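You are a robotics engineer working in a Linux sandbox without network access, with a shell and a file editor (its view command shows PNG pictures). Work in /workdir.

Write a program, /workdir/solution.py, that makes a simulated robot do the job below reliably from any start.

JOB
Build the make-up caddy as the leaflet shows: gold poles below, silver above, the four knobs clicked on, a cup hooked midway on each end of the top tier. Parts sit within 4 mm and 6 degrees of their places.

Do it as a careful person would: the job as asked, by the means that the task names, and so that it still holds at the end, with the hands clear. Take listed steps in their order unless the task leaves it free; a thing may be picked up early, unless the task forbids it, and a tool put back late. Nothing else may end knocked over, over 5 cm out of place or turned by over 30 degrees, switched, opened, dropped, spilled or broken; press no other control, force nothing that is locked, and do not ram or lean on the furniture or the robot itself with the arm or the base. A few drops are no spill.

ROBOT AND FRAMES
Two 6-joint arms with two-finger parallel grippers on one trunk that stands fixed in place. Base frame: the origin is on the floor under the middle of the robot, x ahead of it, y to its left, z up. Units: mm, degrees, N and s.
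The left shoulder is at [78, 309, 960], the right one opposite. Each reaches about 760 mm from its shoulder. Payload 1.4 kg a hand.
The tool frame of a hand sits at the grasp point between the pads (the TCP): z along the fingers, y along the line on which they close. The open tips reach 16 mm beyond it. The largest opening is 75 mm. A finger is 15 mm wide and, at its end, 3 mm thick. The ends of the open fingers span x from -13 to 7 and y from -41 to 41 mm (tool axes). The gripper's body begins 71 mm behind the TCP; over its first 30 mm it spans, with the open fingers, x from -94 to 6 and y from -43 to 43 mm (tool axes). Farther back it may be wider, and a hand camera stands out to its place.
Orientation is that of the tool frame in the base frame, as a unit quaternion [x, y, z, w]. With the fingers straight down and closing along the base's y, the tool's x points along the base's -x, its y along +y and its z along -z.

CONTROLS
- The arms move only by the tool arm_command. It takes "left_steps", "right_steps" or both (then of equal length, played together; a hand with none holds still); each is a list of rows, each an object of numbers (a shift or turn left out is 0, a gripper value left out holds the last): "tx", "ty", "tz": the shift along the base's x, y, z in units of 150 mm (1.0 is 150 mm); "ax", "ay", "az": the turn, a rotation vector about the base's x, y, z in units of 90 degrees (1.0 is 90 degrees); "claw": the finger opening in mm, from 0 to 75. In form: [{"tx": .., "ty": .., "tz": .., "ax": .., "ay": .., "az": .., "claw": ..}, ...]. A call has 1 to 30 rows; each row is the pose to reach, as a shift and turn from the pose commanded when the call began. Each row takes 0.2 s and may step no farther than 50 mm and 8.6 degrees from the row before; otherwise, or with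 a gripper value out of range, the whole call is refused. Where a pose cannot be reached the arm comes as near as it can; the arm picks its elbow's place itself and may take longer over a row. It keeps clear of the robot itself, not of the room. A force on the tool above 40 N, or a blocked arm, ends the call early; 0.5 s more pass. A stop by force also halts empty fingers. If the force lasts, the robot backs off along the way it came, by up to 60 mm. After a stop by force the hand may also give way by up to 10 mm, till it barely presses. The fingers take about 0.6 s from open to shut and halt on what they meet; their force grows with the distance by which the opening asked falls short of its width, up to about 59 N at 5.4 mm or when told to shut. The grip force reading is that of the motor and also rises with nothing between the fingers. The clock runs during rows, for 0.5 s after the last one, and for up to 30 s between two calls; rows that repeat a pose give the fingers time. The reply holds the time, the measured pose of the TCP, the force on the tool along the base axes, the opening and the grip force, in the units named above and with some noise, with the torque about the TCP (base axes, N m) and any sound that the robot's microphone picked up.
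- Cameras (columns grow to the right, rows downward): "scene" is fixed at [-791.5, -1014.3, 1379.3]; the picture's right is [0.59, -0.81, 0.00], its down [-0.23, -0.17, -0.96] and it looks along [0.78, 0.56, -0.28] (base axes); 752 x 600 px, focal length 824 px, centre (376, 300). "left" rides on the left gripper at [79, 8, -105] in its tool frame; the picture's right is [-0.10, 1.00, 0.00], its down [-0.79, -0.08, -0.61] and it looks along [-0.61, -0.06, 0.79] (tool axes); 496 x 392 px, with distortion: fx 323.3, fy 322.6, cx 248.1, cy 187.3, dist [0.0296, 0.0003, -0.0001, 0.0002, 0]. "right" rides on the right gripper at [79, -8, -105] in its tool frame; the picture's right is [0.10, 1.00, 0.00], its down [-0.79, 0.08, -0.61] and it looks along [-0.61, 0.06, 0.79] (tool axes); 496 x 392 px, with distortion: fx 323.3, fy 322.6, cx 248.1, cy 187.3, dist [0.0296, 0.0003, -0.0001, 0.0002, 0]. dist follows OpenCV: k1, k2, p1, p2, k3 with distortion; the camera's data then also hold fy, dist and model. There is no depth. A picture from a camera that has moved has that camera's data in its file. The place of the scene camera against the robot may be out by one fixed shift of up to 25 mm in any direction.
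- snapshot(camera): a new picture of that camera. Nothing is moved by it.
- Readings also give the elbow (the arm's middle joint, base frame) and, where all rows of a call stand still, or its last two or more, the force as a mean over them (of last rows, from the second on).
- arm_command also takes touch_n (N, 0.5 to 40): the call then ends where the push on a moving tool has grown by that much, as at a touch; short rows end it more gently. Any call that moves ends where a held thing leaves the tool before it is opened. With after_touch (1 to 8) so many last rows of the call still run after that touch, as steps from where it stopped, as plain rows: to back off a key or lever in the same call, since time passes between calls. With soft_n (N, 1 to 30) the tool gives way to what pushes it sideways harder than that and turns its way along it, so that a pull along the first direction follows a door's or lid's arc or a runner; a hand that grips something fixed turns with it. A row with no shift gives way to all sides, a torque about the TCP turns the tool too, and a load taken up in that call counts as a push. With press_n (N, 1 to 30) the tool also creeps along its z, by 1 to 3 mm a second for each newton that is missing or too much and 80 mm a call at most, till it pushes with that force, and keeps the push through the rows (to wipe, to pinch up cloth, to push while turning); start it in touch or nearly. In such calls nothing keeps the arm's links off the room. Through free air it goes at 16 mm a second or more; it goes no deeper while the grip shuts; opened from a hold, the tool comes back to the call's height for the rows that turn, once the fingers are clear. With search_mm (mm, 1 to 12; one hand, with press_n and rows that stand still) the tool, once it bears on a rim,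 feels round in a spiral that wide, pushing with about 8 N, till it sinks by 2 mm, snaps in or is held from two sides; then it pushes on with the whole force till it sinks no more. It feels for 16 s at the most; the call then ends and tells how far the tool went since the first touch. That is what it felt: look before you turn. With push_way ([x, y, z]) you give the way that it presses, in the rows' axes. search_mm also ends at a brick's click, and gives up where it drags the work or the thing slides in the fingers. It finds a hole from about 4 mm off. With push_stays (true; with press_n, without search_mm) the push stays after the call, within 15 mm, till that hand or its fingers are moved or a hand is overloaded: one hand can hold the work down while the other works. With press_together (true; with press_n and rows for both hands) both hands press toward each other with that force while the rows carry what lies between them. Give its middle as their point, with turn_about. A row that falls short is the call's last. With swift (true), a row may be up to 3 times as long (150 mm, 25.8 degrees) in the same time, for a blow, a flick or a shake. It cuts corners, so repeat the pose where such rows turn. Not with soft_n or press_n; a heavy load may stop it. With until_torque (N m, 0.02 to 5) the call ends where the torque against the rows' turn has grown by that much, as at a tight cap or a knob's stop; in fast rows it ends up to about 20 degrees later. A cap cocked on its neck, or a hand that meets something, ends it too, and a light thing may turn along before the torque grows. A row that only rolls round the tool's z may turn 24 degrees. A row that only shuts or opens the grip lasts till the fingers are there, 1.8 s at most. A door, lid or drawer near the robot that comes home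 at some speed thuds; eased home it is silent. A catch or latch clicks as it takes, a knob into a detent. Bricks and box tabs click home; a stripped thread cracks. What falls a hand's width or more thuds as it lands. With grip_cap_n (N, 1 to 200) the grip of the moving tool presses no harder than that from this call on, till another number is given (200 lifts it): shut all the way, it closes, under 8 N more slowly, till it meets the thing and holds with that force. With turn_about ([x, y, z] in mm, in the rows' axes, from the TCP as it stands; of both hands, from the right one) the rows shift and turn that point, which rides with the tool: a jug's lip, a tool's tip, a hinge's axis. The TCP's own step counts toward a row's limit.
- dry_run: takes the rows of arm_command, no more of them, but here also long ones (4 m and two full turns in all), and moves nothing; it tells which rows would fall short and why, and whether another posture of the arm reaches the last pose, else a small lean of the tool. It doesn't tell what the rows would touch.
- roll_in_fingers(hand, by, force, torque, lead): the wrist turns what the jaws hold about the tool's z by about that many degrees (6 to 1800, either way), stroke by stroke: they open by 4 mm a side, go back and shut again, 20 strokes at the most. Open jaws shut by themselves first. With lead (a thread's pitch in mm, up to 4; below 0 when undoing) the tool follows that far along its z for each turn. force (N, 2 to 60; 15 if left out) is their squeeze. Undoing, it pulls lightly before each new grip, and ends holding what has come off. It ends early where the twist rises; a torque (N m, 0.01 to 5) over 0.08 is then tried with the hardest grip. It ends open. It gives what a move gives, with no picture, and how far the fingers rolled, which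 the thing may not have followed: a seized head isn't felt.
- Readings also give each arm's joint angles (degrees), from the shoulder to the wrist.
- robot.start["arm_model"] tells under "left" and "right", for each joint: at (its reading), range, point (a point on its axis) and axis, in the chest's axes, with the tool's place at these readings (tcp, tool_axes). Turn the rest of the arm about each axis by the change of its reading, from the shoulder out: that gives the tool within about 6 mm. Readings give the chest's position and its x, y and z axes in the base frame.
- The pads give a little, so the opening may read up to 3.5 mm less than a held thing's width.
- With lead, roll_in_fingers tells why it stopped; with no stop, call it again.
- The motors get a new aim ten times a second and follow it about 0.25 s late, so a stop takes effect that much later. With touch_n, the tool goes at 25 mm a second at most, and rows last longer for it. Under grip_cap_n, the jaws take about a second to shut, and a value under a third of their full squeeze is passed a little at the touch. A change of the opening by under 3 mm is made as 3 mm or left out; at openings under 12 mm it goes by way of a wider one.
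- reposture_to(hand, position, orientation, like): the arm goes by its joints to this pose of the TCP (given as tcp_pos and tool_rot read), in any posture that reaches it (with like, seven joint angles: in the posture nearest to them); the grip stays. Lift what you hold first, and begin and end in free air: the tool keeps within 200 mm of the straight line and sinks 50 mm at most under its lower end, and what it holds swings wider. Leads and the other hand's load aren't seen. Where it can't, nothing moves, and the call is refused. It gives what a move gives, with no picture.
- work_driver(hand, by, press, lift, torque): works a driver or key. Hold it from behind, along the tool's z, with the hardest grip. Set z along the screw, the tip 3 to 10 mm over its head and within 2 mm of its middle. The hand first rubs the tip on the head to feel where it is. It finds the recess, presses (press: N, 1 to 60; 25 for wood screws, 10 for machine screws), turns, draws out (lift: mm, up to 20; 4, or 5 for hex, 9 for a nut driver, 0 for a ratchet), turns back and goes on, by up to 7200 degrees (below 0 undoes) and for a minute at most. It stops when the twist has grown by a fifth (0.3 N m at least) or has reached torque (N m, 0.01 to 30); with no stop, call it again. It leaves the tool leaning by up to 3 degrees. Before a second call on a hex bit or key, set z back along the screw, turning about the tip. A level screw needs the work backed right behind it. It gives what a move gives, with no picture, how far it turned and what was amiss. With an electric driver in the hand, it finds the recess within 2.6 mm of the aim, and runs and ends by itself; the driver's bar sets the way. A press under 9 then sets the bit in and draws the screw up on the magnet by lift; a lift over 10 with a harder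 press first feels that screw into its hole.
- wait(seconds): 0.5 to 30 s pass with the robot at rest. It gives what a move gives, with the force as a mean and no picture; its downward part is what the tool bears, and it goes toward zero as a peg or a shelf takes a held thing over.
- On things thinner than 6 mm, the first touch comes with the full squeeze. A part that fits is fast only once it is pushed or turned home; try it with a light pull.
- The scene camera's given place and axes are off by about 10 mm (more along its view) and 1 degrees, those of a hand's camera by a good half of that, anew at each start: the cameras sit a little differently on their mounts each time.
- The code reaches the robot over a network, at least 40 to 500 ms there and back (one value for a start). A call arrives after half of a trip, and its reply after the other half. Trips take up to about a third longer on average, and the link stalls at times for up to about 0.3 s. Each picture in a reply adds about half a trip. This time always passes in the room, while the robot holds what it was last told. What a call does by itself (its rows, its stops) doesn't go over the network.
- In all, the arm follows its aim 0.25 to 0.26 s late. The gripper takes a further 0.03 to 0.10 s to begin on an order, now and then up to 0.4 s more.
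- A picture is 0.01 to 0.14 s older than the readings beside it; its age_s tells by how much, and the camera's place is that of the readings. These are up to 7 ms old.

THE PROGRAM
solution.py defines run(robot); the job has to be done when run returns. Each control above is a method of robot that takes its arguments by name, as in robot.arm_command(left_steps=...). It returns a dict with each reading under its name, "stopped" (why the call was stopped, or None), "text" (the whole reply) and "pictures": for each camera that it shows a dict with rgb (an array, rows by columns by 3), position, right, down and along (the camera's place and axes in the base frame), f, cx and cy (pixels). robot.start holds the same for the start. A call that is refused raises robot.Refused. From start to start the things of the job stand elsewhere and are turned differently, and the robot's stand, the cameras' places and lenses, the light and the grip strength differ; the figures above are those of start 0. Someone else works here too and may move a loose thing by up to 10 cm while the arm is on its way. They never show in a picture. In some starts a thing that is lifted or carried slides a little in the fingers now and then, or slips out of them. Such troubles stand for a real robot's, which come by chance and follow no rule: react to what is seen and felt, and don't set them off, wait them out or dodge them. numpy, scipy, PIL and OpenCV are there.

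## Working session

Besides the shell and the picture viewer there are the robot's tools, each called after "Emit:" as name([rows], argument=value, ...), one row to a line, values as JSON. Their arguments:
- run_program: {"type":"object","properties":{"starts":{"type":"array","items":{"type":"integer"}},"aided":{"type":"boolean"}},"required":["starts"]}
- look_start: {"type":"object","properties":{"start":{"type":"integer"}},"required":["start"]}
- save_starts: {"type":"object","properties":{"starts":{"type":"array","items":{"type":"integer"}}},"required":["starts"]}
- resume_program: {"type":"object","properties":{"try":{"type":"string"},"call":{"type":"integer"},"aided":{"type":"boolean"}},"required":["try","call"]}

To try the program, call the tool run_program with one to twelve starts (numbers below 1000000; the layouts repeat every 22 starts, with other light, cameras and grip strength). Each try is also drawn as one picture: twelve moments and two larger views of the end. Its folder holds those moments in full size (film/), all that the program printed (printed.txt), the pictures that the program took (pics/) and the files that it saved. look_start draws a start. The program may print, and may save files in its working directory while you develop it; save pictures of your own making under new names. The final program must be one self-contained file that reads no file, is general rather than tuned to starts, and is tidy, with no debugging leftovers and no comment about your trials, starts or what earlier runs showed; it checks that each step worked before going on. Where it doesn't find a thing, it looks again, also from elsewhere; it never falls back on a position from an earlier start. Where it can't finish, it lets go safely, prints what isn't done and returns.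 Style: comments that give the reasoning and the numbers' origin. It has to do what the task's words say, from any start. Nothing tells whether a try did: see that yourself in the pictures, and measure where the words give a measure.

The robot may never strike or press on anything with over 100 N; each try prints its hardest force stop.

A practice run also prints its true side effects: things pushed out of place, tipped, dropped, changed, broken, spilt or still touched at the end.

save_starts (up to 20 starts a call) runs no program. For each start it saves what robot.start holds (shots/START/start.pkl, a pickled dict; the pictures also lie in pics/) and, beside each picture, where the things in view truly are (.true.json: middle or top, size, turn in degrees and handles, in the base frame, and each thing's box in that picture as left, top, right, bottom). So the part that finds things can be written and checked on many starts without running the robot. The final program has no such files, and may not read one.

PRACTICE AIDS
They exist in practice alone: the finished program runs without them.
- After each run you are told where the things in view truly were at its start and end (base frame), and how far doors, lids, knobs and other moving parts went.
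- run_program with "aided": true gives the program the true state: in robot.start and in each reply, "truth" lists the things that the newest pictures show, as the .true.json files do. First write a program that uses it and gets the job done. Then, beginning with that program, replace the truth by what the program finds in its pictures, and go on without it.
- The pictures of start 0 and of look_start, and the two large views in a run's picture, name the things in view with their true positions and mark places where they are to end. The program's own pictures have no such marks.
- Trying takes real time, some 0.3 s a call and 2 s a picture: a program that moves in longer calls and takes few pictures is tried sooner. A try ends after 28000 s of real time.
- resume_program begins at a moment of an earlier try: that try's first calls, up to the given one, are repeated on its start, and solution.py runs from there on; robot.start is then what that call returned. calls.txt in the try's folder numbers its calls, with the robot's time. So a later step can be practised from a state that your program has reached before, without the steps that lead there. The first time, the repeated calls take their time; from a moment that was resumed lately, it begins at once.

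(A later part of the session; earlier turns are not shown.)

```bash
cd /workdir; cat dev/src/60_arm.py dev/src/70_planning.py
```

```text
# ----------------------------------------------------------------------------------------- arms

SLOP = spread((1.5, 1.1, 1.1), 0.25)        # what fixed joint errors leave unexplained from posture to posture
# Measured by pressing on a fixed thing: N m a radian for each joint, and the mm a newton by which
# the arm bends beyond what its motors read.
JOINT_STIFFNESS, FLEX = np.array([400, 400, 600, 13, 10.5, 10]), 0.35


class Arm:
    """One arm's readings, and the guesses that lead from them to where its tool really is."""

    def __init__(self, belief, name):
        self.name, self.side = name, SIDES[name]
        sizes = (0.5, 1.0, 1.0, 2.5, 2.5, 2.5)          # the task: mostly 2 to 6 degrees in all
        self.errors = [Guess(belief, np.eye(4), spread(0, np.eye(3)[axis] * size))
                       for axis, size in zip(JOINT_AXES, sizes)]
        self.slop = Guess(belief, np.eye(4), SLOP)
        self.mount = Guess(belief, camera_mount(self.side), spread(6, 0.45))
        self.reading, self.q, self.width, self.force = None, None, 75.0, np.zeros(3)
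        self.bias = np.zeros(3)                         # its camera's places count from a zero up to 1 mm off
        self.opening, self.way_up = 75.0, None          # while down at a part: how wide to open, where to rise to
        self.sent = None                                # while it presses: where the command has got to
        self.balance, self.lens = None, None            # its camera's colour gains, and a view of the open hand

    def read(self, T):
        """Takes a new reading of the tool. The slop changes wholly over some 150 mm or 30 degrees."""
        if self.reading is not None:
            step = step_between(self.reading, T)
            share = math.exp(-norm(step[:3]) / 300 - norm(step[3:]) / 60)
            self.slop.fade(share)
            self.slop.loosen((1 - share ** 2) * SLOP)
            self.slop.T = twist(share * untwist(self.slop.T))
        self.reading, self.q = T, backward(self.side, T)

    def links(self, q):
        return [link for pair in zip(link_steps(self.side, q), self.errors) for link in pair] + [FLANGE_TO_TOOL]

    def chain(self):
        return self.links(self.q) + [self.slop]

    @property
    def T(self):
        return end_of(self.chain())

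    @property
    def offsets(self):
        """True joint angles minus read ones."""
        return np.array([untwist(error.T)[3 + axis] for error, axis in zip(self.errors, JOINT_AXES)])

    def joints_for(self, T):
        """The read joint angles at which the real tool is at T."""
        return backward(self.side, T @ inverse(self.slop.T)) - self.offsets

    def reading_for(self, T):
        return forward(self.side, self.joints_for(T))

    def lead_for(self, newtons):
        """By what step the command must lead the tool for it to press straight down that much harder."""
        frames = link_frames(self.side, self.q)
        torques = [T[:3, axis] @ cross(frames[-1][:3, 3] - T[:3, 3], np.array([0, 0, -newtons / 1000]))
                   for T, axis in zip(frames, JOINT_AXES)]
        ahead = forward(self.side, self.q + np.degrees(torques / JOINT_STIFFNESS))
        return step_between(self.reading, shift(z=-FLEX * newtons) @ ahead)

    def blocks(self):
        frames = link_frames(self.side, self.q + self.offsets)[:-1] + [self.T]
        return [apply(frames[link], corners) for link, corners in arm_blocks(self.side, self.width)]
# ------------------------------------------------------------------------------------- planning

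RANDOM = np.random.default_rng(1)
FAR = 25.0                                                  # clearances beyond this are all alike
SWING = np.array([10, 10, 8, 4.5, 3.5, 2])                  # mm that a degree of each joint moves the hand
DECK_EDGE, DECK_TOP = 175.0, 857.0                          # the deck that the arms stand on
DECK = shift(DECK_EDGE - 100, 0, DECK_TOP - 32), (100, 425, 32)         # boxes: their middle and half sizes
TRUNK = shift(0, 0, 1300), (60, 60, 500)
# The leaflet's easel stands behind the mat's right half; this is a box around it in the mat's frame.
LEAFLET = shift(397, -327, 120) @ turn(Z, -77), (220, 106, 145)


def ball_centres(arm, q, width, load=None):
    """Centres and radii of an arm's balls at read joint angles; `load` adds points in the tool frame."""
    balls = arm_balls(arm.side, round(width))
    if load is not None:
        balls = np.r_[balls, np.c_[np.full(len(load), 6), load, np.zeros(len(load))]]
    frames = link_frames(arm.side, q + arm.offsets)
    centres = np.empty(q.shape[:-1] + (len(balls), 3))
    for link in set(balls[:, 0]):
        centres[..., balls[:, 0] == link, :] = apply(frames[int(link)], balls[balls[:, 0] == link, 1:4])
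    return centres, balls[:, 4] + 3 * (balls[:, 4] > 14)    # the big balls are the rougher fit


def arm_cloud(arm, q, width, load=None):
    """Points round an arm. The robot holds the other one back up to 23 mm before the balls meet; 13 mm
    of that are added here, and every plan keeps at least 13 more."""
    centres, radii = ball_centres(arm, q, width, load)
    big = radii > 7
    return np.r_[centres[~big], (centres[big, None] + (radii[big, None, None] + 13) * BALL).reshape(-1, 3)]


def box_distance(points, T, half_sizes):
    beyond = abs(apply(inverse(T), points)) - half_sizes
    return norm(np.maximum(beyond, 0)) + np.minimum(beyond.max(-1), 0)


class Space:
    """What must not be touched: points on the things, the mat, the table and a few boxes."""

    def __init__(self, mat, clouds, floor=MAT_TOP - MAT_THICKNESS):
        self.mat, self.clouds, self.floor = mat, clouds, floor
        self.tree = cKDTree(np.concatenate([np.zeros((1, 3)), *clouds]), balanced_tree=False, compact_nodes=False)

    def plus(self, *clouds):
        return Space(self.mat, [*self.clouds, *clouds], self.floor)

    def tree_distance(self, centres, radii):
        """From each ball to the nearest of the points."""
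        radii, gaps = np.broadcast_to(radii, centres.shape[:-1]), np.zeros(centres.shape[:-1])
        for group in (radii < 14, radii >= 14):
            gaps[group] = self.tree.query(centres[group], distance_upper_bound=FAR + radii[group].max(initial=0))[0]
        return np.minimum(gaps - radii, FAR)

    def distance(self, centres, radii):
        """From each ball to the nearest thing."""
        boxes = DECK, TRUNK, (self.mat @ LEAFLET[0], LEAFLET[1])
        return np.minimum(self.tree_distance(centres, radii), np.min([box_distance(centres, *b) for b in boxes], 0) - radii)

    def height(self, centres, radii=0.0):
        """From each ball to the mat or the table."""
        above_mat = box_distance(centres, self.mat @ shift(z=-50), (MAT_X, MAT_Y, 50))
        return np.minimum(above_mat, centres[..., Z] - self.floor) - radii

    def gaps(self, arm, q, width, load=None):
        """An arm's clearance, and how far it stays above parts that may lie where they are not known to be."""
        centres, radii = ball_centres(arm, q, width, load)
        return np.stack([np.minimum(self.distance(centres, radii), self.height(centres, radii)).min(-1),
                         (centres[..., Z] - radii).min(-1) - MAT_TOP - BASE_RIM + 5], -1)

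    def clearance(self, arm, q, width, load=None):
        return self.gaps(arm, q, width, load)[..., 0]


def straight(a, b, spacing):
    return a + np.linspace(0, 1, int(norm((b - a) * SWING) / spacing) + 2)[:, None] * (b - a)


def find_path(arm, space, goal, load=None, room=15.0):
    """The joint angles at the corners of a short free way to the goal, or None. It is a random
    roadmap whose legs are checked only when the shortest way uses them."""
    ends = np.array([arm.q, goal])
    at_ends = space.gaps(arm, ends, arm.width, load)

    def free(q):
        # Near an end that is itself tight, the way only has to widen as it leaves.
        needed = (at_ends - 1 + 0.1 * norm((q[:, None] - ends) * SWING)[..., None]).min(1)
        return (space.gaps(arm, q, arm.width, load) >= np.minimum(needed, room)).all(-1)

    if free(straight(*ends, 12)).all():
        return ends
    for count in (150, 600):
        up, back = grid((40, 90, 150), (0, 60, 140))
        tools = forward(arm.side, ends)[:, None]
        away = unit((tools[..., :3, 3] - shoulder(arm.side)) * [1, 1, 0]) * back[:, None]
        raised = backward(arm.side, shift(-away[..., X], -away[..., Y], up) @ tools).reshape(-1, 6)
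        scatter = RANDOM.normal(size=(count, 6)) * [25, 25, 25, 25, 15, 20] * RANDOM.uniform(0.2, 1.3, (count, 1))
        nodes = np.r_[raised, ends[0] + RANDOM.uniform(0, 1, (count, 1)) * (ends[1] - ends[0]) + scatter]
        nodes = nodes[joint_margin(nodes) > 3]
        nodes = np.r_[ends, nodes[free(nodes)]]
        lengths, checked = norm((nodes[:, None] - nodes) * SWING) + 40, set()
        while len(checked) < count:
            previous = dijkstra(lengths, indices=1, return_predecessors=True)[1]
            if previous[0] < 0:
                break
            way = [0]
            while way[-1] != 1:
                way.append(previous[way[-1]])
            for leg in set(itertools.pairwise(way)) - checked:
                checked.add(leg)
                if not free(straight(*nodes[list(leg)], 12)).all():
                    lengths[leg] = lengths[leg[::-1]] = 0           # no leg
                    break
            else:
                return nodes[way]
    return None


def viewpoints(arm, space, targets, distances, tilts, wanted=150, count=3000):
    """Random free postures whose camera faces one of the targets. Gives joints and cameras."""
    def between(limits):
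        return RANDOM.uniform(*limits, count)

    mount, joints = arm.mount.T, np.zeros((0, 6))
    for _ in range(8):
        cameras = pointing(between((-150, 150)), between(tilts)) @ mount @ turn(Z, between((-20, 20)))
        # The target shows just beyond the fingertips, where the picture is free all across.
        ray = unit(np.c_[between((-0.1, 0.1)), between((-0.25, -0.1)), np.ones(count)]) * between(distances)[:, None]
        cameras[:, :3, 3] = targets[RANDOM.integers(len(targets), size=count)]
        q = backward(arm.side, cameras @ shift(*-ray.T) @ inverse(mount)) - arm.offsets
        q = q[joint_margin(q) > 6][:600]
        joints = np.r_[joints, q[space.clearance(arm, q, 75) > 20]]
        if len(joints) >= wanted:
            break
    return joints, forward(arm.side, joints + arm.offsets) @ mount


def line_of_sight(space, cameras, targets, short_of):
    """For each camera and target, whether the way between is free until so many mm before the target."""
    toward = cameras[:, None, :3, 3] - targets
    points = targets[:, None] + unit(toward)[:, :, None] * np.arange(short_of, 260, 8.0)[:, None]
    beyond = np.arange(short_of, 260, 8.0) > norm(toward)[..., None]
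    return ((space.tree.query(points, distance_upper_bound=6)[0] > 5) | beyond).all(-1)


# --------------------------------------------------------------------------------------- grasps

Grasp = collections.namedtuple("Grasp", "T width opening cost")     # T: the tool in the part's frame
Move = collections.namedtuple("Move", "cost thing arm grasp start goal")
SLACK = 2.5         # mm or degrees of the planned margins that may be used up once a part is in the hand
HOVER = {BASE: 45, TIER: 45, GOLD: 70, SILVER: 60, KNOB: 45, CUP: 50}       # the fingers are then clear above it


def finger_drop(tilt):
    """How far the fingertips' lowest corner lies under the TCP."""
    return 16 * math.cos(math.radians(tilt)) + 7 * abs(math.sin(math.radians(tilt)))


@functools.cache
def grasps_of(kind, makeshift=False):
    """The ways to hold a part. For round parts, `likenesses` supplies the turn about their axis.
    Makeshift grasps only serve to get a knob out of a tight or far place."""
    found = []
    if kind in (GOLD, SILVER):
        top = GOLD_SHOULDER if kind is GOLD else SILVER_SHOULDER
        holds = (14, 3, 5, 0), (28, 3, 10, 0.3), (28, 0, 12.5, 0.8)        # the last is for a pole that lies
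        for (below, across, depth, cost), tilt in itertools.product(holds, range(-140, 141, 10)):
            found.append(Grasp(shift(z=top - below) @ pointing(0, tilt) @ shift(across, 0, -depth), 14, 34,
                               cost + abs(abs(tilt) - 40) / 100))
    if kind is KNOB:        # by the ball, near the tips, since the ball lies only 10 mm above the table
        for tilt, (depth, opening, cost) in itertools.product(range(-150, 151, 6), ((10, 35, 0), (12.5, 29, 1))):
            found.append(Grasp(shift(z=BALL_HEIGHT) @ pointing(0, tilt) @ shift(1, 0, -depth), 21, opening, cost))
    if kind is KNOB and makeshift:      # askew by the ball, or from the ball to the stem's end
        lying = resting_poses(KNOB)[0]
        ball, end = apply(lying, [[0, 0, BALL_HEIGHT], [0, 0, 0]])
        for heading, tilt, roll in itertools.product(range(0, 360, 15), (-30, 0, 20, 35, 44, 50, 53, 56), (0, -18, 18)):
            tool = pointing(heading, tilt) @ turn(Z, roll) @ shift(1, 0, -12.5)
            reach = abs((end - ball) @ tool[:3, Y])
            middle, width = (ball, 21) if reach < 19 else (ball + 0.35 * (end - ball), 12 + reach)
            if roll == 0 or tilt > 45:
                found.append(Grasp(inverse(lying) @ shift(*middle) @ tool, round(width), 33 if reach < 19 else 48, 2 + abs(roll) / 18))
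    if kind in (BASE, TIER):        # by a wall, as deep as the floor allows
        for heading, tilt in itertools.product((0, 90, 180, 270), (-30, -15, 0, 15, 30, 40, 50, 58)):
            out, length = (TRAY_Y, TRAY_X) if heading % 180 == 0 else (TRAY_X, TRAY_Y)
            for side, along in itertools.product((1, -1), (0, -15, 15) + (-35, 35, -55) * (length == TRAY_X)):
                z = (BASE_RIM if kind is BASE else TIER_RIM) - 18 + finger_drop(tilt)
                found.append(Grasp(turn(Z, heading) @ shift(along, side * (out - WALL / 2), z) @ pointing(0, tilt),
                                   WALL, 22, abs(along) / 50 + out / 200))
    if kind is CUP:
        for way, tilt in itertools.product((0, 180), range(-120, 121, 10)):
            z, tool = CUP_RIM - 17 + finger_drop(tilt), turn(Z, way) @ pointing(0, tilt)
            found.append(Grasp(shift(-3, 0, 26) @ tool @ shift(z=-4), 2 * CUP_Y, 64, 0.3))                 # across it
            if abs(tilt) <= 60:
                found.append(Grasp(shift(1.4 - CUP_X, 0, z) @ turn(Z, 90) @ tool, WALL, 20, 0.2))     # by a wall
                found += [Grasp(shift(-3, s * (CUP_Y - 1.4), z) @ tool, WALL, 20, 0.6) for s in (1, -1)]
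    own = cKDTree(kind.skin)

    def fits(grasp):
        balls = arm_balls(0, grasp.opening)
        balls = balls[balls[:, 0] == 6]
        return (own.query(apply(grasp.T, balls[:, 1:4]))[0] - balls[:, 4] - 8 * (balls[:, 4] > 14)).min() > 3

    return [grasp for grasp in found if fits(grasp)]


def likenesses(kind, T, leans=(0, -12, 12, -24, 24)):
    """The poses that look the same as T. A lying round part keeps only those with y about level."""
    if kind is CUP:
        return T[None]
    if kind in (BASE, TIER):
        return T @ turn(Z, [0, 180])
    if T[Z, Z] > 0.85:
        return T @ turn(Z, np.arange(0, 360, 15))
    return T @ turn(Z, math.degrees(math.atan2(T[Z, Y], T[Z, X])) + np.add(*grid((0, 180), leans)))


def grasp_costs(arm, space, kind, grasps, poses, wanted=True, slack=0):
    """For each pose and grasp, how awkward it is to come straight down to it; infinite if impossible."""
    tools = poses[:, None] @ np.array([g.T for g in grasps])
    q = backward(arm.side, shift(z=np.array([0, 0.4, 1]) * HOVER[kind])[:, None, None] @ tools) - arm.offsets
    margin = joint_margin(q).min(0) + slack
    # Fingers that point back to their own side put the wrist where the other hand has to watch from.
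    costs = 4 * np.exp(-abs(margin) / 6) + 2.5 * np.maximum(arm.side * tools[..., Y, Z], 0)
    # Nearly level fingers press badly, since the wrist is the softest joint.
    tilt = np.degrees(np.arccos(np.clip(-tools[..., Z, Z], -1, 1)))
    costs += np.maximum(tilt - 60, 0) / 8
    costs[(margin < 3) | (tilt > 72 + 4 * slack) | ~np.array(wanted)] = np.inf
    for opening, level in itertools.product({g.opening for g in grasps}, q):
        chosen = np.isfinite(costs) & [g.opening == opening for g in grasps]
        if chosen.any():
            balls = ball_centres(arm, level[chosen], opening)
            gap, height = space.distance(*balls).min(-1) + slack, space.height(*balls).min(-1) + slack + 1
            costs[chosen] += np.where((gap > 1) & (height > 0), 2 * np.exp(-abs(gap) / 4) + np.exp(-abs(height) / 1.5), np.inf)
    return costs


def best_of(arm, space, kind, grasps, T, slack=0):
    """For each grasp, its least cost among T's likenesses, and that likeness."""
    poses = likenesses(kind, T)
    costs = grasp_costs(arm, space, kind, grasps, poses, slack=slack)
    return costs.min(0), poses[costs.argmin(0)]


def present_grasp(thing):
    return Grasp(inverse(thing.guess.T), thing.parent.width, thing.parent.opening, 0)


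def ways_to_hold(arms, thing, space, whim=0, makeshift=False):
    """For each arm that can: the grasps, their costs, the likenesses they take, and the slack allowed
    later on. A part in the hand has just its grasp. `whim` adds chance, lest a failure repeat itself."""
    if thing.parent in arms:
        return [(thing.parent, [present_grasp(thing)], np.zeros(1), [thing.T], SLACK)]
    grasps, ways = grasps_of(thing.kind, makeshift), []
    for arm in arms:
        costs, starts = best_of(arm, space, thing.kind, grasps, thing.T)
        ways.append((arm, grasps, costs + [g.cost for g in grasps] + RANDOM.uniform(0, whim, len(grasps)), starts, 0))
    return ways


def direct_move(ways, thing, goal, space):
    """The best way to bring a thing to the goal without changing the grasp."""
    moves = []
    for arm, grasps, picks, starts, slack in ways:
        puts, goals = best_of(arm, space, thing.kind, grasps, goal, slack)
        k = (picks + puts).argmin()
        moves.append(Move(picks[k] + puts[k], thing, arm, grasps[k], starts[k], goals[k]))
    return min(moves, key=lambda move: move.cost)


def detour(arms, ways, thing, goal, spots, space, later_space):
    """The best move to one of the resting spots, from which a second move reaches the goal."""
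    kind = thing.kind
    poses = np.array([likenesses(kind, spot, [0]) for spot in spots])

    def at_spots(arm, room, grasps, other_end, slack=0):
        wanted = other_end <= min(np.sort(other_end)[:25].max(), 1e3)
        return (grasp_costs(arm, room, kind, grasps, poses.reshape(-1, 4, 4), wanted, slack) + other_end).reshape(len(spots), -1)

    # Where no second move is in sight, a spot nearer to the goal is still a gain.
    seconds, moves = 30 + norm(spots[:, :3, 3] - goal[:3, 3]) / 20, []
    for arm in arms:
        puts = best_of(arm, later_space, kind, grasps_of(kind), goal)[0] + [g.cost for g in grasps_of(kind)]
        seconds = np.minimum(seconds, at_spots(arm, later_space, grasps_of(kind), puts).min(1))
    for arm, grasps, picks, starts, slack in ways:
        costs = at_spots(arm, space, grasps, picks, slack) + seconds[:, None]
        spot, likeness, k = np.unravel_index(costs.argmin(), (*poses.shape[:2], len(grasps)))
        moves.append(Move(costs.min(), thing, arm, grasps[k], starts[k], poses[spot, likeness]))
    return min(moves, key=lambda move: move.cost)
```

```bash
cd /workdir; cat dev/src/80_bench.py
```

```text
# ------------------------------------------------------------------------- moving and looking

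TABLE_AREA = (-230, 300), (-490, 490)       # where loose parts can lie within reach, in the mat's frame
GONE, DOUBTFUL = 0.22, 0.6                  # a part in its believed place gives a merit of 0.4 to 1


class Trouble(Exception):
    """A step did not work out; the message says how. A grave one counts as several failures."""

    def __init__(self, message, weight=1):
        super().__init__(message)
        self.weight = weight


def rows_for(arm, poses, claw=None, origin=None):
    """The argument of arm_command or dry_run that leads from the origin through the poses."""
    steps = [step_between(arm.reading if origin is None else origin, T) / [150, 150, 150, 90, 90, 90] for T in poses]
    grip = {} if claw is None else {"claw": float(claw)}
    return {arm.name + "_steps": [dict(zip(("tx", "ty", "tz", "ax", "ay", "az"), s.tolist()), **grip) for s in steps]}


def note(*words):
    print(*words)


class Bench:
    """The robot and all that is known about the table: it moves the arms and looks."""

    def __init__(self, robot):
        self.robot, self.belief, self.heard = robot, Belief(), ""
        self.arms = [Arm(self.belief, name) for name in SIDES]
        self.read(robot.start)
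        self.homes = {arm: backward(arm.side, shift(270, 430 * arm.side, 1010) @ pointing(20 * arm.side, 0))
                      for arm in self.arms}
        self.mat = self.new(MAT, None, shift(500, 0, MAT_TOP))
        upright = spread((0.5, 0.5, 0.2), (0.4, 0.4, 0))
        self.parts = [self.new(kind, self.mat, shift(ROW_X, side * y), upright)
                      for kind, side in ((GOLD, 1), (SILVER, -1)) for y in ROW_YS]
        fittings = [self.new(kind, self.mat, shift(ROW_X, y)) for kind, ys in ((HOLDER, ROW_YS), (PEG, PEG_YS)) for y in ys]
        self.known = [self.mat, *fittings, *self.parts]
        self.base = self.new(BASE, self.mat, np.eye(4))
        self.parts += [self.base] + [self.new(kind, self.mat, np.eye(4)) for kind in [TIER] * 2 + [CUP] * 2 + [KNOB] * 4]
        self.floor = MAT_TOP + GOLD_TIP + 15        # until the table has been seen, the arms stay above all parts
        self.seen = []                              # the sightings of the last look
        self.suspect = None                         # a place at which things were not as believed

    def new(self, kind, parent, T, covariance=np.zeros((6, 6))):
        return Thing(self.belief, kind, parent, T, covariance)

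    def other(self, arm):
        return self.arms[arm is self.arms[0]]

    def held_by(self, arm):
        return next((thing for thing in self.known if thing.parent is arm), None)

    def free_arms(self):
        return [arm for arm in self.arms if not self.held_by(arm)]

    def missing(self):
        return [part for part in self.parts if part not in self.known]

    def lose(self, thing):
        self.suspect = thing.middle
        thing.put(self.mat, thing.T, 0, 0)
        self.known.remove(thing)

    def space(self, without=None, around=None):
        """The things that stand, and the arm `around` as it is now."""
        clouds = [apply(thing.T, thing.kind.skin) for thing in self.known[1:]
                  if thing is not without and thing.parent not in self.arms]
        if around:
            clouds.append(arm_cloud(around, around.q, around.width, self.load(around)))
        return Space(self.mat.T, clouds, self.floor)

    def load(self, arm):
        """Some 400 points on what the arm holds, in the tool frame."""
        thing = self.held_by(arm)
        return thing and apply(thing.guess.T, thing.kind.skin[::len(thing.kind.skin) // 400 + 1])

    # ------------------------------------------------------------------------------------ moving

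    def read(self, reply):
        self.heard += str(reply.get("heard", ""))
        for arm in self.arms:
            turned = Rotation.from_quat(reply[arm.name + "_tool_rot"]).as_matrix()
            arm.read(pose(turned, arm.bias + reply[arm.name + "_tcp_pos"]))
            arm.width, arm.force = max(reply[arm.name + "_gripper_width"], 0), np.array(reply[arm.name + "_ft_force"])

    def command(self, arm, poses, claw=None, origin=None, **options):
        """Plays rows through these read poses. They count from the reading, so the lead that the
        command has over the soft arm is kept."""
        reply = self.robot.arm_command(**rows_for(arm, poses, claw, origin), **options)
        self.read(reply)
        thing = self.held_by(arm)
        if thing and arm.width < 0.8:       # the thinnest wall still keeps the jaws 1.9 mm apart
            self.lose(thing)
            raise Trouble(f"the {thing.kind.name} slipped out of the {arm.name} hand")
        if reply["stopped"]:
            self.suspect = arm.T[:3, 3]
            raise Trouble(f"the {arm.name} arm was stopped: {reply['stopped']}", 3)
        if "would meet" in reply["text"]:
            raise Trouble(f"the {arm.name} arm was held back from the robot itself")

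    def grip(self, arm, opening, force=200):
        self.command(arm, [arm.reading] * 3, opening, grip_cap_n=force)

    def make_room(self, arm, postures, width):
        """Sends the other arm home if it is in the way of these postures."""
        other = self.other(arm)
        space = Space(self.mat.T, [arm_cloud(other, other.q, other.width, self.load(other))])
        if space.tree_distance(*ball_centres(arm, np.array(postures), width, self.load(arm))).min() < 13:
            self.travel(other, self.homes[other], polite=False)

    def travel(self, arm, goal, claw=None, polite=True):
        """Takes the arm to these joint angles on a free way. The other arm makes room if it must."""
        other = self.other(arm)
        if claw is not None and claw < arm.width - 3:
            self.grip(arm, claw)
        if polite:
            self.make_room(arm, [goal], max(arm.width, claw or 0))
        if not self.find_way(arm, goal):
            if polite:
                self.travel(other, self.homes[other], polite=False)
            if not self.find_way(arm, goal):
                raise Trouble(f"no free way for the {arm.name} arm")
        if claw is not None and claw > arm.width + 3:
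            self.grip(arm, claw)

    def find_way(self, arm, goal):
        """Plans a way and plays it in rows of at most 40 mm and 7 degrees, shorter ones toward its ends
        and corners. Gives whether the arm got there."""
        path, poses = find_path(arm, self.space(around=self.other(arm)), goal, self.load(arm)), [arm.reading]
        if path is None:
            return False
        for a, b in itertools.pairwise(path):
            q = straight(a, b, 10)
            steps = np.array([step_between(A, B) for A, B in itertools.pairwise(forward(arm.side, q))])
            effort = np.r_[0, np.cumsum(np.maximum(norm(steps[:, :3]) / 40, norm(steps[:, 3:]) / 7))]
            count = math.ceil(effort[-1] + 1.2)
            speeds = np.minimum(np.minimum(np.arange(count), np.arange(count)[::-1]) + 0.4, 1)
            shares = np.interp(np.cumsum(speeds) / speeds.sum() * effort[-1], effort, np.linspace(0, 1, len(q)))
            poses += list(forward(arm.side, a + shares[:, None] * (b - a)))
        for k in range(0, len(poses) - 1, 30):
            # An arm that is held back would leave the planned way, so the robot is asked first.
            leg = poses[k + 1:k + 31]
            if "would meet" in self.robot.dry_run(**rows_for(arm, leg, origin=poses[k]))["text"]:
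                note("  dry run says no")
                return False
            self.command(arm, leg, origin=poses[k])
            if norm(step_between(arm.reading, leg[-1]) * [1, 1, 1, 3, 3, 3]) > 30:
                note("  fell short", step_between(arm.reading, leg[-1]))
                return False
        return True

    def shift_by(self, arm, step, speed=15):
        """Moves the command straight by a step, so many mm a row."""
        count = min(30, math.ceil(max(norm(step[:3]) / speed, norm(step[3:]) / 4, 1)))
        self.command(arm, [stepped(arm.reading, step * (k + 1) / count) for k in range(count)])

    def servo(self, arm, T, tolerance, tries=2, speed=12):
        """Brings the real tool straight to T; the soft arm falls short, so it is sent on by what is left."""
        for _ in range(tries):
            step = step_between(arm.T, T)
            if max(norm(step[:3]), norm(step[3:])) > tolerance:
                self.shift_by(arm, step_between(arm.reading, arm.reading_for(T)), speed)

    # ----------------------------------------------------------------------------------- looking

    def picture(self, arm):
        reply = self.robot.snapshot(camera=arm.name)
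        picture, self.heard = reply["pictures"][arm.name], self.heard + str(reply.get("heard", ""))
        camera = pose(np.transpose([picture["right"], picture["down"], picture["along"]]), picture["position"])
        tool = camera @ inverse(camera_mount(arm.side))
        arm.bias += 0.3 * np.clip(step_between(arm.reading, tool)[:3], -1.5, 1.5)
        arm.read(tool)
        return picture

    def view(self, arm, own_slop=False):
        """A new view. One that is to outlast the arm's next move needs a slop of its own."""
        picture = self.picture(arm)
        slop = Guess(self.belief, np.eye(4), SLOP) if own_slop else arm.slop
        blocks = arm.blocks() + self.other(arm).blocks() + [apply(DECK[0], box(*np.outer(DECK[1], (-1, 1))))]
        return View(picture, arm.balance, arm.links(arm.q) + [slop, arm.mount], blocks)

    def fit(self, views, widest=30):
        return fit(self.belief, views, self.known, [thing for thing in self.known if thing.kind is not PEG], widest)

    def merit(self, views, thing):
        """From 0 to 1, how well the last look bears out a thing's pose. If little of it shows, it tends to a half."""
        share, count = agreement(self.seen, thing)
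        colour = colour_agreement(views, thing, [other for other in self.known if other is not thing])
        note("      merit", thing.kind.name, share, count, colour)
        return (share * min(1, colour / 0.5) * count + 5) / (count + 10)

    def riders(self, mover):
        return [thing for thing in self.known if thing.rides_on(mover)]

    def shake(self, mover, mm):
        """Allows that a thing has slid between the pads, or been nudged on what carries it, by about so much."""
        if mover.parent in self.arms:
            mover.loosen((mm, 0.3 * mm, mm), (0.4 * mm, 1.3 * mm, 0.4 * mm), mover.parent.T)
        else:
            loose = 0.05 if len(self.riders(mover)) > 1 else 0.4        # the caddy stands on its four feet
            mover.loosen((mm, mm, loose * mm), np.array([loose, loose, min(80 / mover.kind.shape.radius, 3)]) * mm)

    def slips(self, mover):
        """Motions by which a thing may have gone astray, and their sizes: along its own axes, and in the
        plane of the pads or of the table. The first is no motion."""
        held, radius = mover.parent in self.arms, mover.kind.shape.radius
        plane = mover.parent.T @ shift(z=8) @ turn(X, 90) if held else shift(*mover.middle)
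        along = np.arange(-1, 1, 0.01) * max(radius, 25)
        x, y = grid(*[np.arange(-14, 15) * (1 if held else 1.7)] * 2)
        u, v, angle = RANDOM.normal(size=(3, 600)) * [[6], [6], [min(600 / radius, 30)]] * RANDOM.uniform(size=(3, 600))
        motions = np.concatenate([shift()[None], mover.T @ shift(*np.kron(np.eye(3), along)) @ inverse(mover.T),
                                  plane @ np.r_[shift(x, y), shift(u, v) @ turn(Z, angle)] @ inverse(plane)])
        corners = apply(mover.T, mover.kind.skin[::len(mover.kind.skin) // 8])
        return motions, norm(apply(motions, corners) - corners).mean(1)

    def reconsider(self, mover, views, prior):
        """The fit follows the nearest edges, which are the wrong ones after a slip or a nudge. So the
        edges vote on many motions, and the winner is fitted too. It stays if it explains clearly more."""
        riders, (motions, sizes) = self.riders(mover), self.slips(mover)
        share, count = agreement(self.seen, *riders)
        margin = 3 + 0.03 * count
        votes = sum(s.votes(motions) for s in self.seen if s.thing in riders) - margin * sizes / 20
        if not count or (share > DOUBTFUL and votes.max() < votes[0] + margin):
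            return
        fitted, self.belief.P = self.belief.saved(), prior.copy()
        mover.guess.T = inverse(mover.parent.T) @ motions[votes.argmax()] @ mover.T
        self.shake(mover, 2 if share > DOUBTFUL else 3)
        seen = self.fit(views)
        new_share, new_count = agreement(seen, *riders)
        better = (new_share - CHANCE) * new_count > (share - CHANCE) * count + margin and new_share > share
        note("    refit" if better else "    kept", mover.kind.name, share, count, new_share, new_count, sizes[votes.argmax()], votes.max() - votes[0])
        if better:
            self.seen = seen
        else:
            self.belief.restore(fitted)

    def settle(self, views, things):
        """Fits all known things to the views, and makes sure of those given. Gives their merits."""
        prior = self.belief.P.copy()
        self.seen = self.fit(views)
        for mover in dict.fromkeys(thing.root() for thing in things):
            self.reconsider(mover, views, prior)
        return {thing: self.merit(views, thing) for thing in things}

    def look(self, arms, *things):
        """Takes a picture with each of the arms and makes sure of the things."""
        merits = self.settle([self.view(arm) for arm in arms], things)
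        note("    look", [(thing.kind.name, merit) for thing, merit in merits.items()])
        for thing, merit in merits.items():
            if merit < GONE:
                self.suspect = thing.middle
                raise Trouble(f"the {thing.kind.name} is not where it was")

    def calibrate(self, arm):
        """The camera sits up to 17 mm from its given place. Its own fingers, dark against the wall, show where."""
        self.travel(arm, backward(arm.side, shift(450, 430 * arm.side, 1000) @ pointing(20 * arm.side, 38)))
        count = len(self.belief.guesses)
        for opening in (20, 75):
            self.grip(arm, opening)
            picture = self.picture(arm)
            arm.balance = white_balance([picture])
            body = [corners for link, corners in arm_blocks(arm.side, arm.width)[:1]]
            fingers = [self.new(FINGERS[s], None, shift(y=s * arm.width / 2), spread(0.1, 0.05)) for s in (1, -1)]
            seen = fit(self.belief, [View(picture, arm.balance, [arm.mount], body)], fingers, fingers)
            note("fingers", arm.name, [agreement(seen, finger) for finger in fingers])
        self.belief.forget_from(count)
        arm.lens = View(picture, arm.balance, [arm.mount], [c for link, c in arm_blocks(arm.side, 75) if link == 6])

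    def tour(self, spots, count, distances, earlier=()):
        """Takes so many views that between them show the spots as often and as variously as may be."""
        def shown(arm, cameras):
            seen = apply(inverse(cameras), spots)
            visible = arm.lens.shows(arm.lens.pixels(seen), seen[..., Z])
            toward = cameras[:, None, :3, 3] - spots
            visible &= toward[..., Z] * (spots[:, X] - DECK_EDGE) > -toward[..., X] * (DECK_TOP - spots[:, Z])
            return visible * np.minimum(1, 350 / norm(toward)) ** 2 * (unit(toward)[..., Z] > 0.35), unit(toward)

        space, options, chosen = self.space(), [], []
        for arm in self.free_arms():
            q, cameras = viewpoints(arm, space, spots, distances, (-25, 35), 300)
            worth, toward = shown(arm, cameras)
            if len(spots) < 40:
                worth = worth * line_of_sight(space, cameras, spots, 45)
            options += [[arm, *option] for option in zip(q, worth, toward)]
        taken = [tuple(a[0] for a in shown(self.arms[0], view.T[None])) for view in earlier]
        for _ in range(min(count, len(options))):
            for worth, toward in taken:
                for option in options:      # a spot that has been seen is worth less, most so from the same side
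                    option[2] = option[2] * (1 - worth * (0.3 + 0.6 * np.maximum((option[3] * toward).sum(1), 0) ** 8))
            arm, q, *last = options.pop(max(range(len(options)), key=lambda k: options[k][2].sum()))
            chosen.append((arm, q))
            taken = [last]
        views = []
        while chosen:
            arm, q = chosen.pop(min(range(len(chosen)), key=lambda k: norm((chosen[k][1] - chosen[k][0].q) * SWING)
                                    + 1e4 * (chosen[k][0] is not chosen[0][0])))
            self.travel(arm, q, 75)
            views.append(self.view(arm, own_slop=True))
        return views

    def ground(self, spacing, around=None, radius=0):
        """Points a little above the mat's level: all over the table, or just around a place."""
        points = apply(self.mat.T, np.stack(grid(*(np.arange(*ends, spacing) for ends in TABLE_AREA), [10]), -1))
        return points if around is None else points[norm(points[:, :2] - around[:2]) < radius]

    def survey(self):
        """Finds the mat, the arms' errors and the loose parts."""
        for arm in self.arms:
            self.calibrate(arm)
        count, views = len(self.belief.guesses), []
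        for arm, (x, y, heading) in itertools.product(self.arms, ((300, 330, -5), (280, 150, -25))):
            self.travel(arm, backward(arm.side, shift(x, y * arm.side, 1020) @ pointing(heading * arm.side, 0)))
            views.append(self.view(arm, own_slop=True))
        rough = rough_mat(views)
        if rough is None:
            raise Trouble("the mat is not to be seen")
        self.mat.guess.reset(rough, spread((25, 25, 1), (0.05, 0.05, 3)))
        views += self.tour(self.ground(35), 12, (280, 450), views)
        prior = self.belief.P.copy()
        fit(self.belief, views, self.known, [self.mat], 60)
        self.belief.P = prior       # the same pictures are used again, with the poles to sharpen the fit
        seen = self.fit(views, 12)
        note("mat", untwist(self.mat.T), agreement(seen, self.mat), [arm.offsets for arm in self.arms])
        self.floor = MAT_TOP + HOOK_TOP + 10        # the poles are known now, and the rest is lower than this
        self.find_missing(views, self.ground(20))
        self.belief.forget_from(count)
        self.floor = self.mat.T[Z, 3] - MAT_THICKNESS

    def find(self, kind, views, area, floor, tries, known):
        """Yields the poses of parts of one kind that rest on a floor. Doubtful places get a closer look."""
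        (low, high), loose = (area.min(0), area.max(0)), spread(4, (5, 5, 4 if kind in (BASE, TIER) else 20))
        for poses in itertools.islice(rough_poses(views, kind, (low[X], high[X]), (low[Y], high[Y]), floor, known), tries):
            merit, T = best_match(views, kind, poses, known, loose)
            note("find", kind.name, merit, T[:3, 3])
            if 0.2 < merit < 0.6:
                middle, near = apply(poses[0], kind.shape.middle), 170 + 1.2 * kind.shape.radius
                closer = self.tour(middle + kind.shape.radius * BALL[:12] * [1, 1, 0], 3, (near, near + 70))
                views += closer
                self.fit(closer, 8)
                merit, T = best_match(views, kind, poses + [T], known, loose)
                note("  closer", merit, T[:3, 3])
            if merit > 0.45:
                yield T

    def found(self, thing, T, views):
        thing.put(self.mat, T, 3, 4)
        self.known.append(thing)
        fit(self.belief, views, self.known, [thing], 6)

    def find_missing(self, views, area):
        """Seeks the missing parts on the table, and then in the trays."""
        for kind in (BASE, TIER, CUP, KNOB, GOLD, SILVER):
            floors = [(area, self.mat.T[Z, 3] - 2)]
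            floors += [(apply(tray.T, tray.kind.shape.points), tray.T[Z, 3] + (17.5 if tray.kind is BASE else 2))
                       for tray in self.known if tray.kind in (BASE, TIER) and kind not in (BASE, TIER)]
            for points, floor in floors:
                missing = [part for part in self.missing() if part.kind is kind]
                for thing, T in zip(missing, self.find(kind, views, points, floor, len(missing) + 4, self.known)):
                    self.found(thing, T, views)
```

```bash
cd /workdir; sed -n 1,290p dev/src/90_job.py
```

```text
# -------------------------------------------------------------------------------------- the job

# A place in the caddy: the leaflet's step, the part's kind, which place carries it, its pose on that
# carrier, and how far it slides from first touch to home.
Place = collections.namedtuple("Place", "name step kind carrier T depth")
TRIES = 8               # for each place
TIDY_BEFORE = "base", "gold pole 1", "silver pole 1", "upper tier"      # each time, some part has made way
CUP_PLAY = 4.0          # the hook's slot is 6 mm wide, the tier's wall 2


def caddy_places():
    """In the leaflet's order. The base will stand with its +y side away from the robot; the corners
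    on that side come first, as the near poles would be in the way of the hand."""
    def corners(step, kind, carrier, z, depth):
        return [Place(f"{kind.name} {k + 1}", step, kind, carrier, shift(*xy, z), depth) for k, xy in enumerate(CORNERS)]

    gold_pin, silver_pin = GOLD_TIP - GOLD_SHOULDER, SILVER_TIP - SILVER_SHOULDER
    cup = shift(-TRAY_X - CUP_X, 0, TIER_RIM - CUP_RIM)     # against the wall, where it hangs upright
    places = [Place("base", 1, BASE, None, np.eye(4), 0),
              *corners(2, GOLD, "base", SOCKET_FLOOR, SOCKET_TOP - SOCKET_FLOOR),
              Place("lower tier", 3, TIER, "base", shift(z=SOCKET_FLOOR + GOLD_SHOULDER), gold_pin),
              *corners(4, SILVER, "lower tier", BOSS_TOP, gold_pin - BOSS_TOP),
              Place("upper tier", 5, TIER, "lower tier", shift(z=BOSS_TOP + SILVER_SHOULDER), silver_pin),
              *corners(6, KNOB, "upper tier", BOSS_TOP, silver_pin - BOSS_TOP),
              *(Place(f"cup {k + 1}", 6, CUP, "upper tier", turn(Z, 180 * k) @ cup, CUP_RIM - LIP_END) for k in (0, 1))]
    return {place.name: place for place in places}


PLACES = caddy_places()


def pose_in_caddy(place):
    return place.T if place.carrier is None else pose_in_caddy(PLACES[place.carrier]) @ place.T


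def nearest_likeness(kind, T, wanted):
    """The likeness of T that is turned most nearly like `wanted`."""
    if kind in (GOLD, SILVER, KNOB):
        M = inverse(T) @ wanted
        return T @ turn(Z, math.degrees(math.atan2(M[Y, X] - M[X, Y], M[X, X] + M[Y, Y])))
    return max(likenesses(kind, T), key=lambda L: np.trace(L[:3, :3].T @ wanted[:3, :3]))


def miss(thing, goal):
    """The step from the goal to where the thing is."""
    return step_between(goal, nearest_likeness(thing.kind, thing.T, goal))


class Builder(Bench):
    def __init__(self, robot):
        super().__init__(robot)
        self.filled = {}                        # place name -> the part in it
        self.failures = collections.Counter()   # by place name
        self.site, self.whim = None, 0.0
        self.picked_at = {}                     # part -> the pose from which it was last taken

    def loose(self, *kinds):
        return [part for part in self.parts if part in self.known and part not in self.filled.values()
                and (part.kind in kinds or not kinds)]

    def goal(self, place):
        return self.site if place.carrier is None else self.filled[place.carrier].T @ place.T

    def caddy_cloud(self):
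        """Points on the finished caddy."""
        site = self.base.T if self.filled else self.site
        return np.concatenate([apply(site @ pose_in_caddy(place), place.kind.skin) for place in PLACES.values()])[::2]

    def sits(self, thing, place):
        """The task allows 4 mm and 6 degrees."""
        off = miss(thing, self.goal(place))
        return norm(thing.middle - apply(self.goal(place), thing.kind.shape.middle)) < 3.5 and norm(off[3:]) < 5.5

    # ---------------------------------------------------------------------------------- handling

    def approach(self, arm, tool, height, opening):
        """Takes the hand to a height above a pose of the tool; from there it will go straight down and up."""
        self.make_room(arm, [arm.joints_for(tool)], opening)
        self.travel(arm, arm.joints_for(shift(z=height) @ tool), None if self.held_by(arm) else opening)
        arm.opening, arm.way_up = opening, tool[Z, 3] + height

    def rise(self, arm):
        self.servo(arm, shift(z=arm.way_up - arm.T[Z, 3]) @ arm.T, 4)
        arm.way_up = None

    def pick(self, move):
        arm, thing, grasp = move.arm, move.thing, move.grasp
        if thing.parent is arm:
            return

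        def start():
            return nearest_likeness(thing.kind, thing.T, move.start)

        self.approach(arm, start() @ grasp.T, HOVER[thing.kind], grasp.opening)
        thing.loosen((1.5, 1.5, 0.2), (0.3, 0.3, 1.5))
        for height, tolerance in ((22, 2), (0, 0.9)):
            self.look([arm], thing)
            note("  pick", thing.kind.name, miss(thing, move.start))
            if norm(miss(thing, move.start)[:3]) > 8:
                raise Trouble(f"the {thing.kind.name} has moved")
            self.servo(arm, shift(z=height) @ start() @ grasp.T, tolerance, 2 if height else 3, 10)
        note("  at", step_between(arm.T, start() @ grasp.T), arm.force)
        self.suspect = thing.middle
        if norm(step_between(arm.T, start() @ grasp.T)[:3]) > 5:
            raise Trouble(f"the hand does not get down to the {thing.kind.name}")
        self.grip(arm, 0, 20 if grasp.width > 40 else 200)         # gently across the thin cup
        note("  width", arm.width, grasp.width)
        if not max(0.8, grasp.width - 4) < arm.width < grasp.width + 3:
            raise Trouble(f"the grip missed the {thing.kind.name}")
        self.suspect, self.picked_at[thing] = None, thing.T
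        held = inverse(arm.T) @ start()
        held[Y, 3] -= (held @ grasp.T)[Y, 3]                        # the jaws have centred it
        thing.put(arm, arm.T @ held, (1.5, 0.5, 1.5), (1.5, 3, 1.5), arm.T @ shift(z=8))
        self.rise(arm)
        self.look([arm], thing)
        note("  held", untwist(thing.guess.T @ grasp.T), arm.width)

    def check_hold(self, move):
        """A part that has slid or swivelled in the fingers may need another plan."""
        thing = move.thing
        if grasp_costs(move.arm, self.space(without=thing), thing.kind, [present_grasp(thing)], move.goal[None], slack=SLACK) == np.inf:
            raise Trouble(f"the {thing.kind.name} has shifted in the fingers")

    def release(self, arm, parent, T, *doubt):
        self.held_by(arm).put(parent, T, *doubt)
        self.grip(arm, arm.opening)
        self.rise(arm)

    def steer(self, arm, T, ahead):
        """Moves the command by the step from the real tool to T, and on by another step."""
        step = ahead + step_between(arm.reading, arm.reading_for(T))
        arm.sent = stepped(arm.sent, step)
        self.shift_by(arm, step, 3)
        note("  push", step_between(T, arm.T), arm.T[Z, 3], arm.force, arm.reading[Z, 3] - arm.sent[Z, 3], self.heard)

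    def lower(self, arm, tool, height, lowest):
        """Goes down a line in steps till the held part bears. Gives the force that it then bears with.
        Friction alone accounts for about 3 N in the force reading and 4 mm of lag."""
        arm.sent, idle = arm.reading, arm.force[Z]
        while arm.force[Z] - idle < 4.5 and arm.reading[Z, 3] - arm.sent[Z, 3] < 8 and height() > lowest:
            self.steer(arm, tool(height()), np.array([0, 0, -5, 0, 0, 0]))
        return arm.force[Z] - idle

    def ease(self, arm, T):
        """Takes the load off by sending the command back the way it came, to where the tool is at T."""
        back = step_between(arm.sent, arm.reading_for(T))
        count = math.ceil(max(norm(back[:3]) / 8, norm(back[3:]) / 3))
        self.command(arm, [stepped(arm.sent, back * (k + 1) / count) for k in range(count)], origin=arm.sent)

    def set_down(self, move):
        arm, thing = move.arm, move.thing

        def tool(height):
            return shift(z=height) @ move.goal @ inverse(thing.guess.T)

        self.check_hold(move)
        self.approach(arm, tool(0), HOVER[thing.kind], move.grasp.opening)
        self.shake(thing, 1.5)
        seen = self.settle([self.view(arm)], [thing])[thing] > GONE
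        self.check_hold(move)
        if seen:
            self.servo(arm, tool(8), 1.5)
            self.shake(thing, 0.5)
            self.settle([self.view(arm)], [thing])
        self.lower(arm, tool, lambda: miss(thing, move.goal)[Z], 0.5)
        note("  down", miss(thing, move.goal), arm.force)
        self.release(arm, self.mat, move.goal, (3, 3, 0.3), (0.5, 0.5, 8))
        self.look([arm], thing)
        note("  rests", miss(thing, move.goal))

    def watch(self, watcher, worker, move, place):
        """Sends the watcher to where it sees the joint from the side, clear of the worker's way down."""
        tool = move.goal @ inverse(move.thing.guess.T)
        ends = [worker.joints_for(shift(z=height) @ tool) for height in (0, HOVER[place.kind])]
        clouds = [arm_cloud(worker, q, move.grasp.opening, self.load(worker)) for q in ends]
        big = place.kind is TIER
        target = apply(move.goal, [[0, 0, 15 if big else place.depth + (25 if place.kind is CUP else 4)]])
        space = self.space(around=worker).plus(*clouds)
        q, cameras = viewpoints(watcher, space, target, (230, 330) if big else (150, 320), (-5, 50))
        q, cameras = np.r_[q, [watcher.q]], np.r_[cameras, [watcher.T @ watcher.mount.T]]
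        seen = apply(inverse(cameras), target)[:, 0]
        toward, own = cameras[:, :3, 3] - target, (tool @ worker.mount.T)[:3, 3] - target[0]
        crossing = abs(cross(unit(toward * [1, 1, 0]), unit(own * [1, 1, 0]))[:, Z])
        free = line_of_sight(self.space().plus(arm_cloud(worker, ends[0], worker.width)), cameras, target, 16)[:, 0]
        shown = watcher.lens.shows(watcher.lens.pixels(seen), seen[:, Z]) & (abs(unit(seen)[:, X]) < 0.3)
        merit = (crossing - norm(toward) / 300 - abs(unit(toward)[:, Z] - 0.5) - norm((q - watcher.q) * SWING) / 4000
                 + 2 * free + 3 * shown + RANDOM.uniform(0, self.whim / 3, len(q)))
        merit[-1] += 0.1 - 9 * (space.clearance(watcher, watcher.q, watcher.width) < 15)       # staying put
        note("  watch", merit.max() - 5, len(q), toward[merit.argmax()])
        if merit.argmax() < len(q) - 1:
            self.travel(watcher, q[merit.argmax()], 75)

    def push_home(self, arm, place, tool, height):
        """Lowers the held part till it bears, and presses a knob on till it snaps. Gives whether that
        worked. Under load the soft wrist would drag the light caddy sideways, so each step also steers
        back onto the line, and in the end the command goes back the way it came."""
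        self.heard = ""
        newtons = self.lower(arm, tool, height, -6)
        home, bearing = -6 < height() < 3.5, height() + FLEX * newtons
        if home and place.kind is KNOB:
            for newtons in [5] + [3] * 10:              # it takes about 14 N; the task names 30 at the most
                if not self.snapped() and arm.force[Z] < 30:
                    self.steer(arm, tool(height()), arm.lead_for(newtons))
            home, bearing = self.snapped(), bearing - 1.5
        self.ease(arm, tool(bearing))
        note("  eased", miss(self.held_by(arm), self.goal(place)), arm.force, home, self.heard)
        return home

    def snapped(self):
        return max(self.heard.rfind("snap"), self.heard.rfind("click")) > self.heard.rfind("pop")

    def insert(self, move, place):
        arm, thing, carrier = move.arm, move.thing, self.filled[place.carrier]
        both, aside = [arm, self.other(arm)], np.zeros(2)

        def goal():
            return nearest_likeness(place.kind, self.goal(place), move.goal)

        def height():
            return miss(thing, goal())[Z]

        def tool(z):
            # A cup comes down with the wall in the middle of its slot, and only then goes up against it.
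            out = CUP_PLAY / 2 * (place.kind is CUP and z > 7)
            return shift(*aside * (z > place.depth - 4), z) @ goal() @ shift(-out) @ inverse(thing.guess.T)

        self.check_hold(move)
        self.watch(both[1], arm, move, place)
        self.shake(self.base, 1)
        self.look(both[1:], carrier)
        self.approach(arm, tool(0), max(HOVER[thing.kind], place.depth + 18), move.grasp.opening)
        for attempt in range(4):
            self.shake(thing, 1.5 + attempt)
            self.look(both, thing, carrier)
            self.check_hold(move)
            note("  hover", untwist(thing.guess.T @ move.grasp.T))
            for gap in (12, 3, 3, 3):
                self.servo(arm, tool(place.depth + gap), 0.8 if gap < 5 else 2, speed=10)
                self.shake(thing, 0.4)
                believed = miss(thing, goal())
                self.look(both, thing, carrier)
                note("  gap", gap, miss(thing, goal()), miss(thing, goal()) - believed)
                if gap < 5 and norm(miss(thing, goal()) - believed) < 1:
                    break
            self.servo(arm, tool(place.depth + 3), 0.8)
            if self.push_home(arm, place, tool, height):
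                break
            self.servo(arm, shift(z=place.depth + 14 - height()) @ arm.T, 3, speed=6)
            self.shake(self.base, 1)
            aside = 1.2 * attempt * unit(RANDOM.normal(size=2))     # in case the pictures mislead
        else:
            raise Trouble(f"the {thing.kind.name} does not go home")
        self.release(arm, carrier, goal(), 1.5, 2.5)
        self.shake(self.base, 1)
        if place.kind is KNOB and self.snapped():       # pulling at it now would lift the tier
            self.seat(thing, place)
        self.look(both, thing)
        note("  seated", miss(thing, goal()), self.heard)
        if not thing.seated:
            if place.kind is KNOB or not self.sits(thing, place):
                raise Trouble(f"the {thing.kind.name} does not sit right")
            self.seat(thing, place)

    def seat(self, thing, place):
        """The fits hold a part more exactly than a picture can tell; only a cup has play."""
        carrier = self.filled[place.carrier]
        thing.put(carrier, *((thing.T, 1, 1.5) if place.kind is CUP else (self.goal(place), 0.4, 0.4)))
        thing.seated, self.filled[place.name] = True, thing

    # ---------------------------------------------------------------------------------- planning

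    def resting_spots(self, thing, space, count=90):
        """Free places on the mat, the roomiest of many random ones. A tier may hang over the edge."""
        kind, rest = thing.kind, resting_poses(thing.kind)[thing.kind in (GOLD, SILVER)]
        x, y, yaw = (RANDOM.uniform(-limit, limit, 2000) for limit in (MAT_X, MAT_Y, 180))
        spots = self.mat.T @ shift(x, y) @ turn(Z, yaw) @ rest
        spots = spots[spots[:, X, 3] < 580 + kind.shape.radius]
        points = apply(spots, kind.skin[::len(kind.skin) // 100])
        spare = 35 if kind is TIER else -3
        on_mat = (abs(apply(inverse(self.mat.T), points)[..., :2]) < [MAT_X + spare, MAT_Y + spare]).all((1, 2))
        room = space.distance(points[on_mat], 15.0).min(1) + 15
        for tray in self.known:         # a flat part could lie inside a tray without being near its skin
            if tray.kind in (BASE, TIER) and tray is not thing:
                room[box_distance(spots[on_mat, :3, 3], tray.T, (TRAY_X, TRAY_Y, 50)) < 0] = 0
        return spots[on_mat][np.argsort(-np.minimum(room, 25 if kind is TIER else 40), kind="stable")[:min(count, (room > 12).sum())]]

    def stopover(self, thing, goal):
        """The best move that puts a thing down somewhere, to be taken anew."""
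        space = self.space(without=thing)
        later = space if thing is self.base else space.plus(self.caddy_cloud())
```

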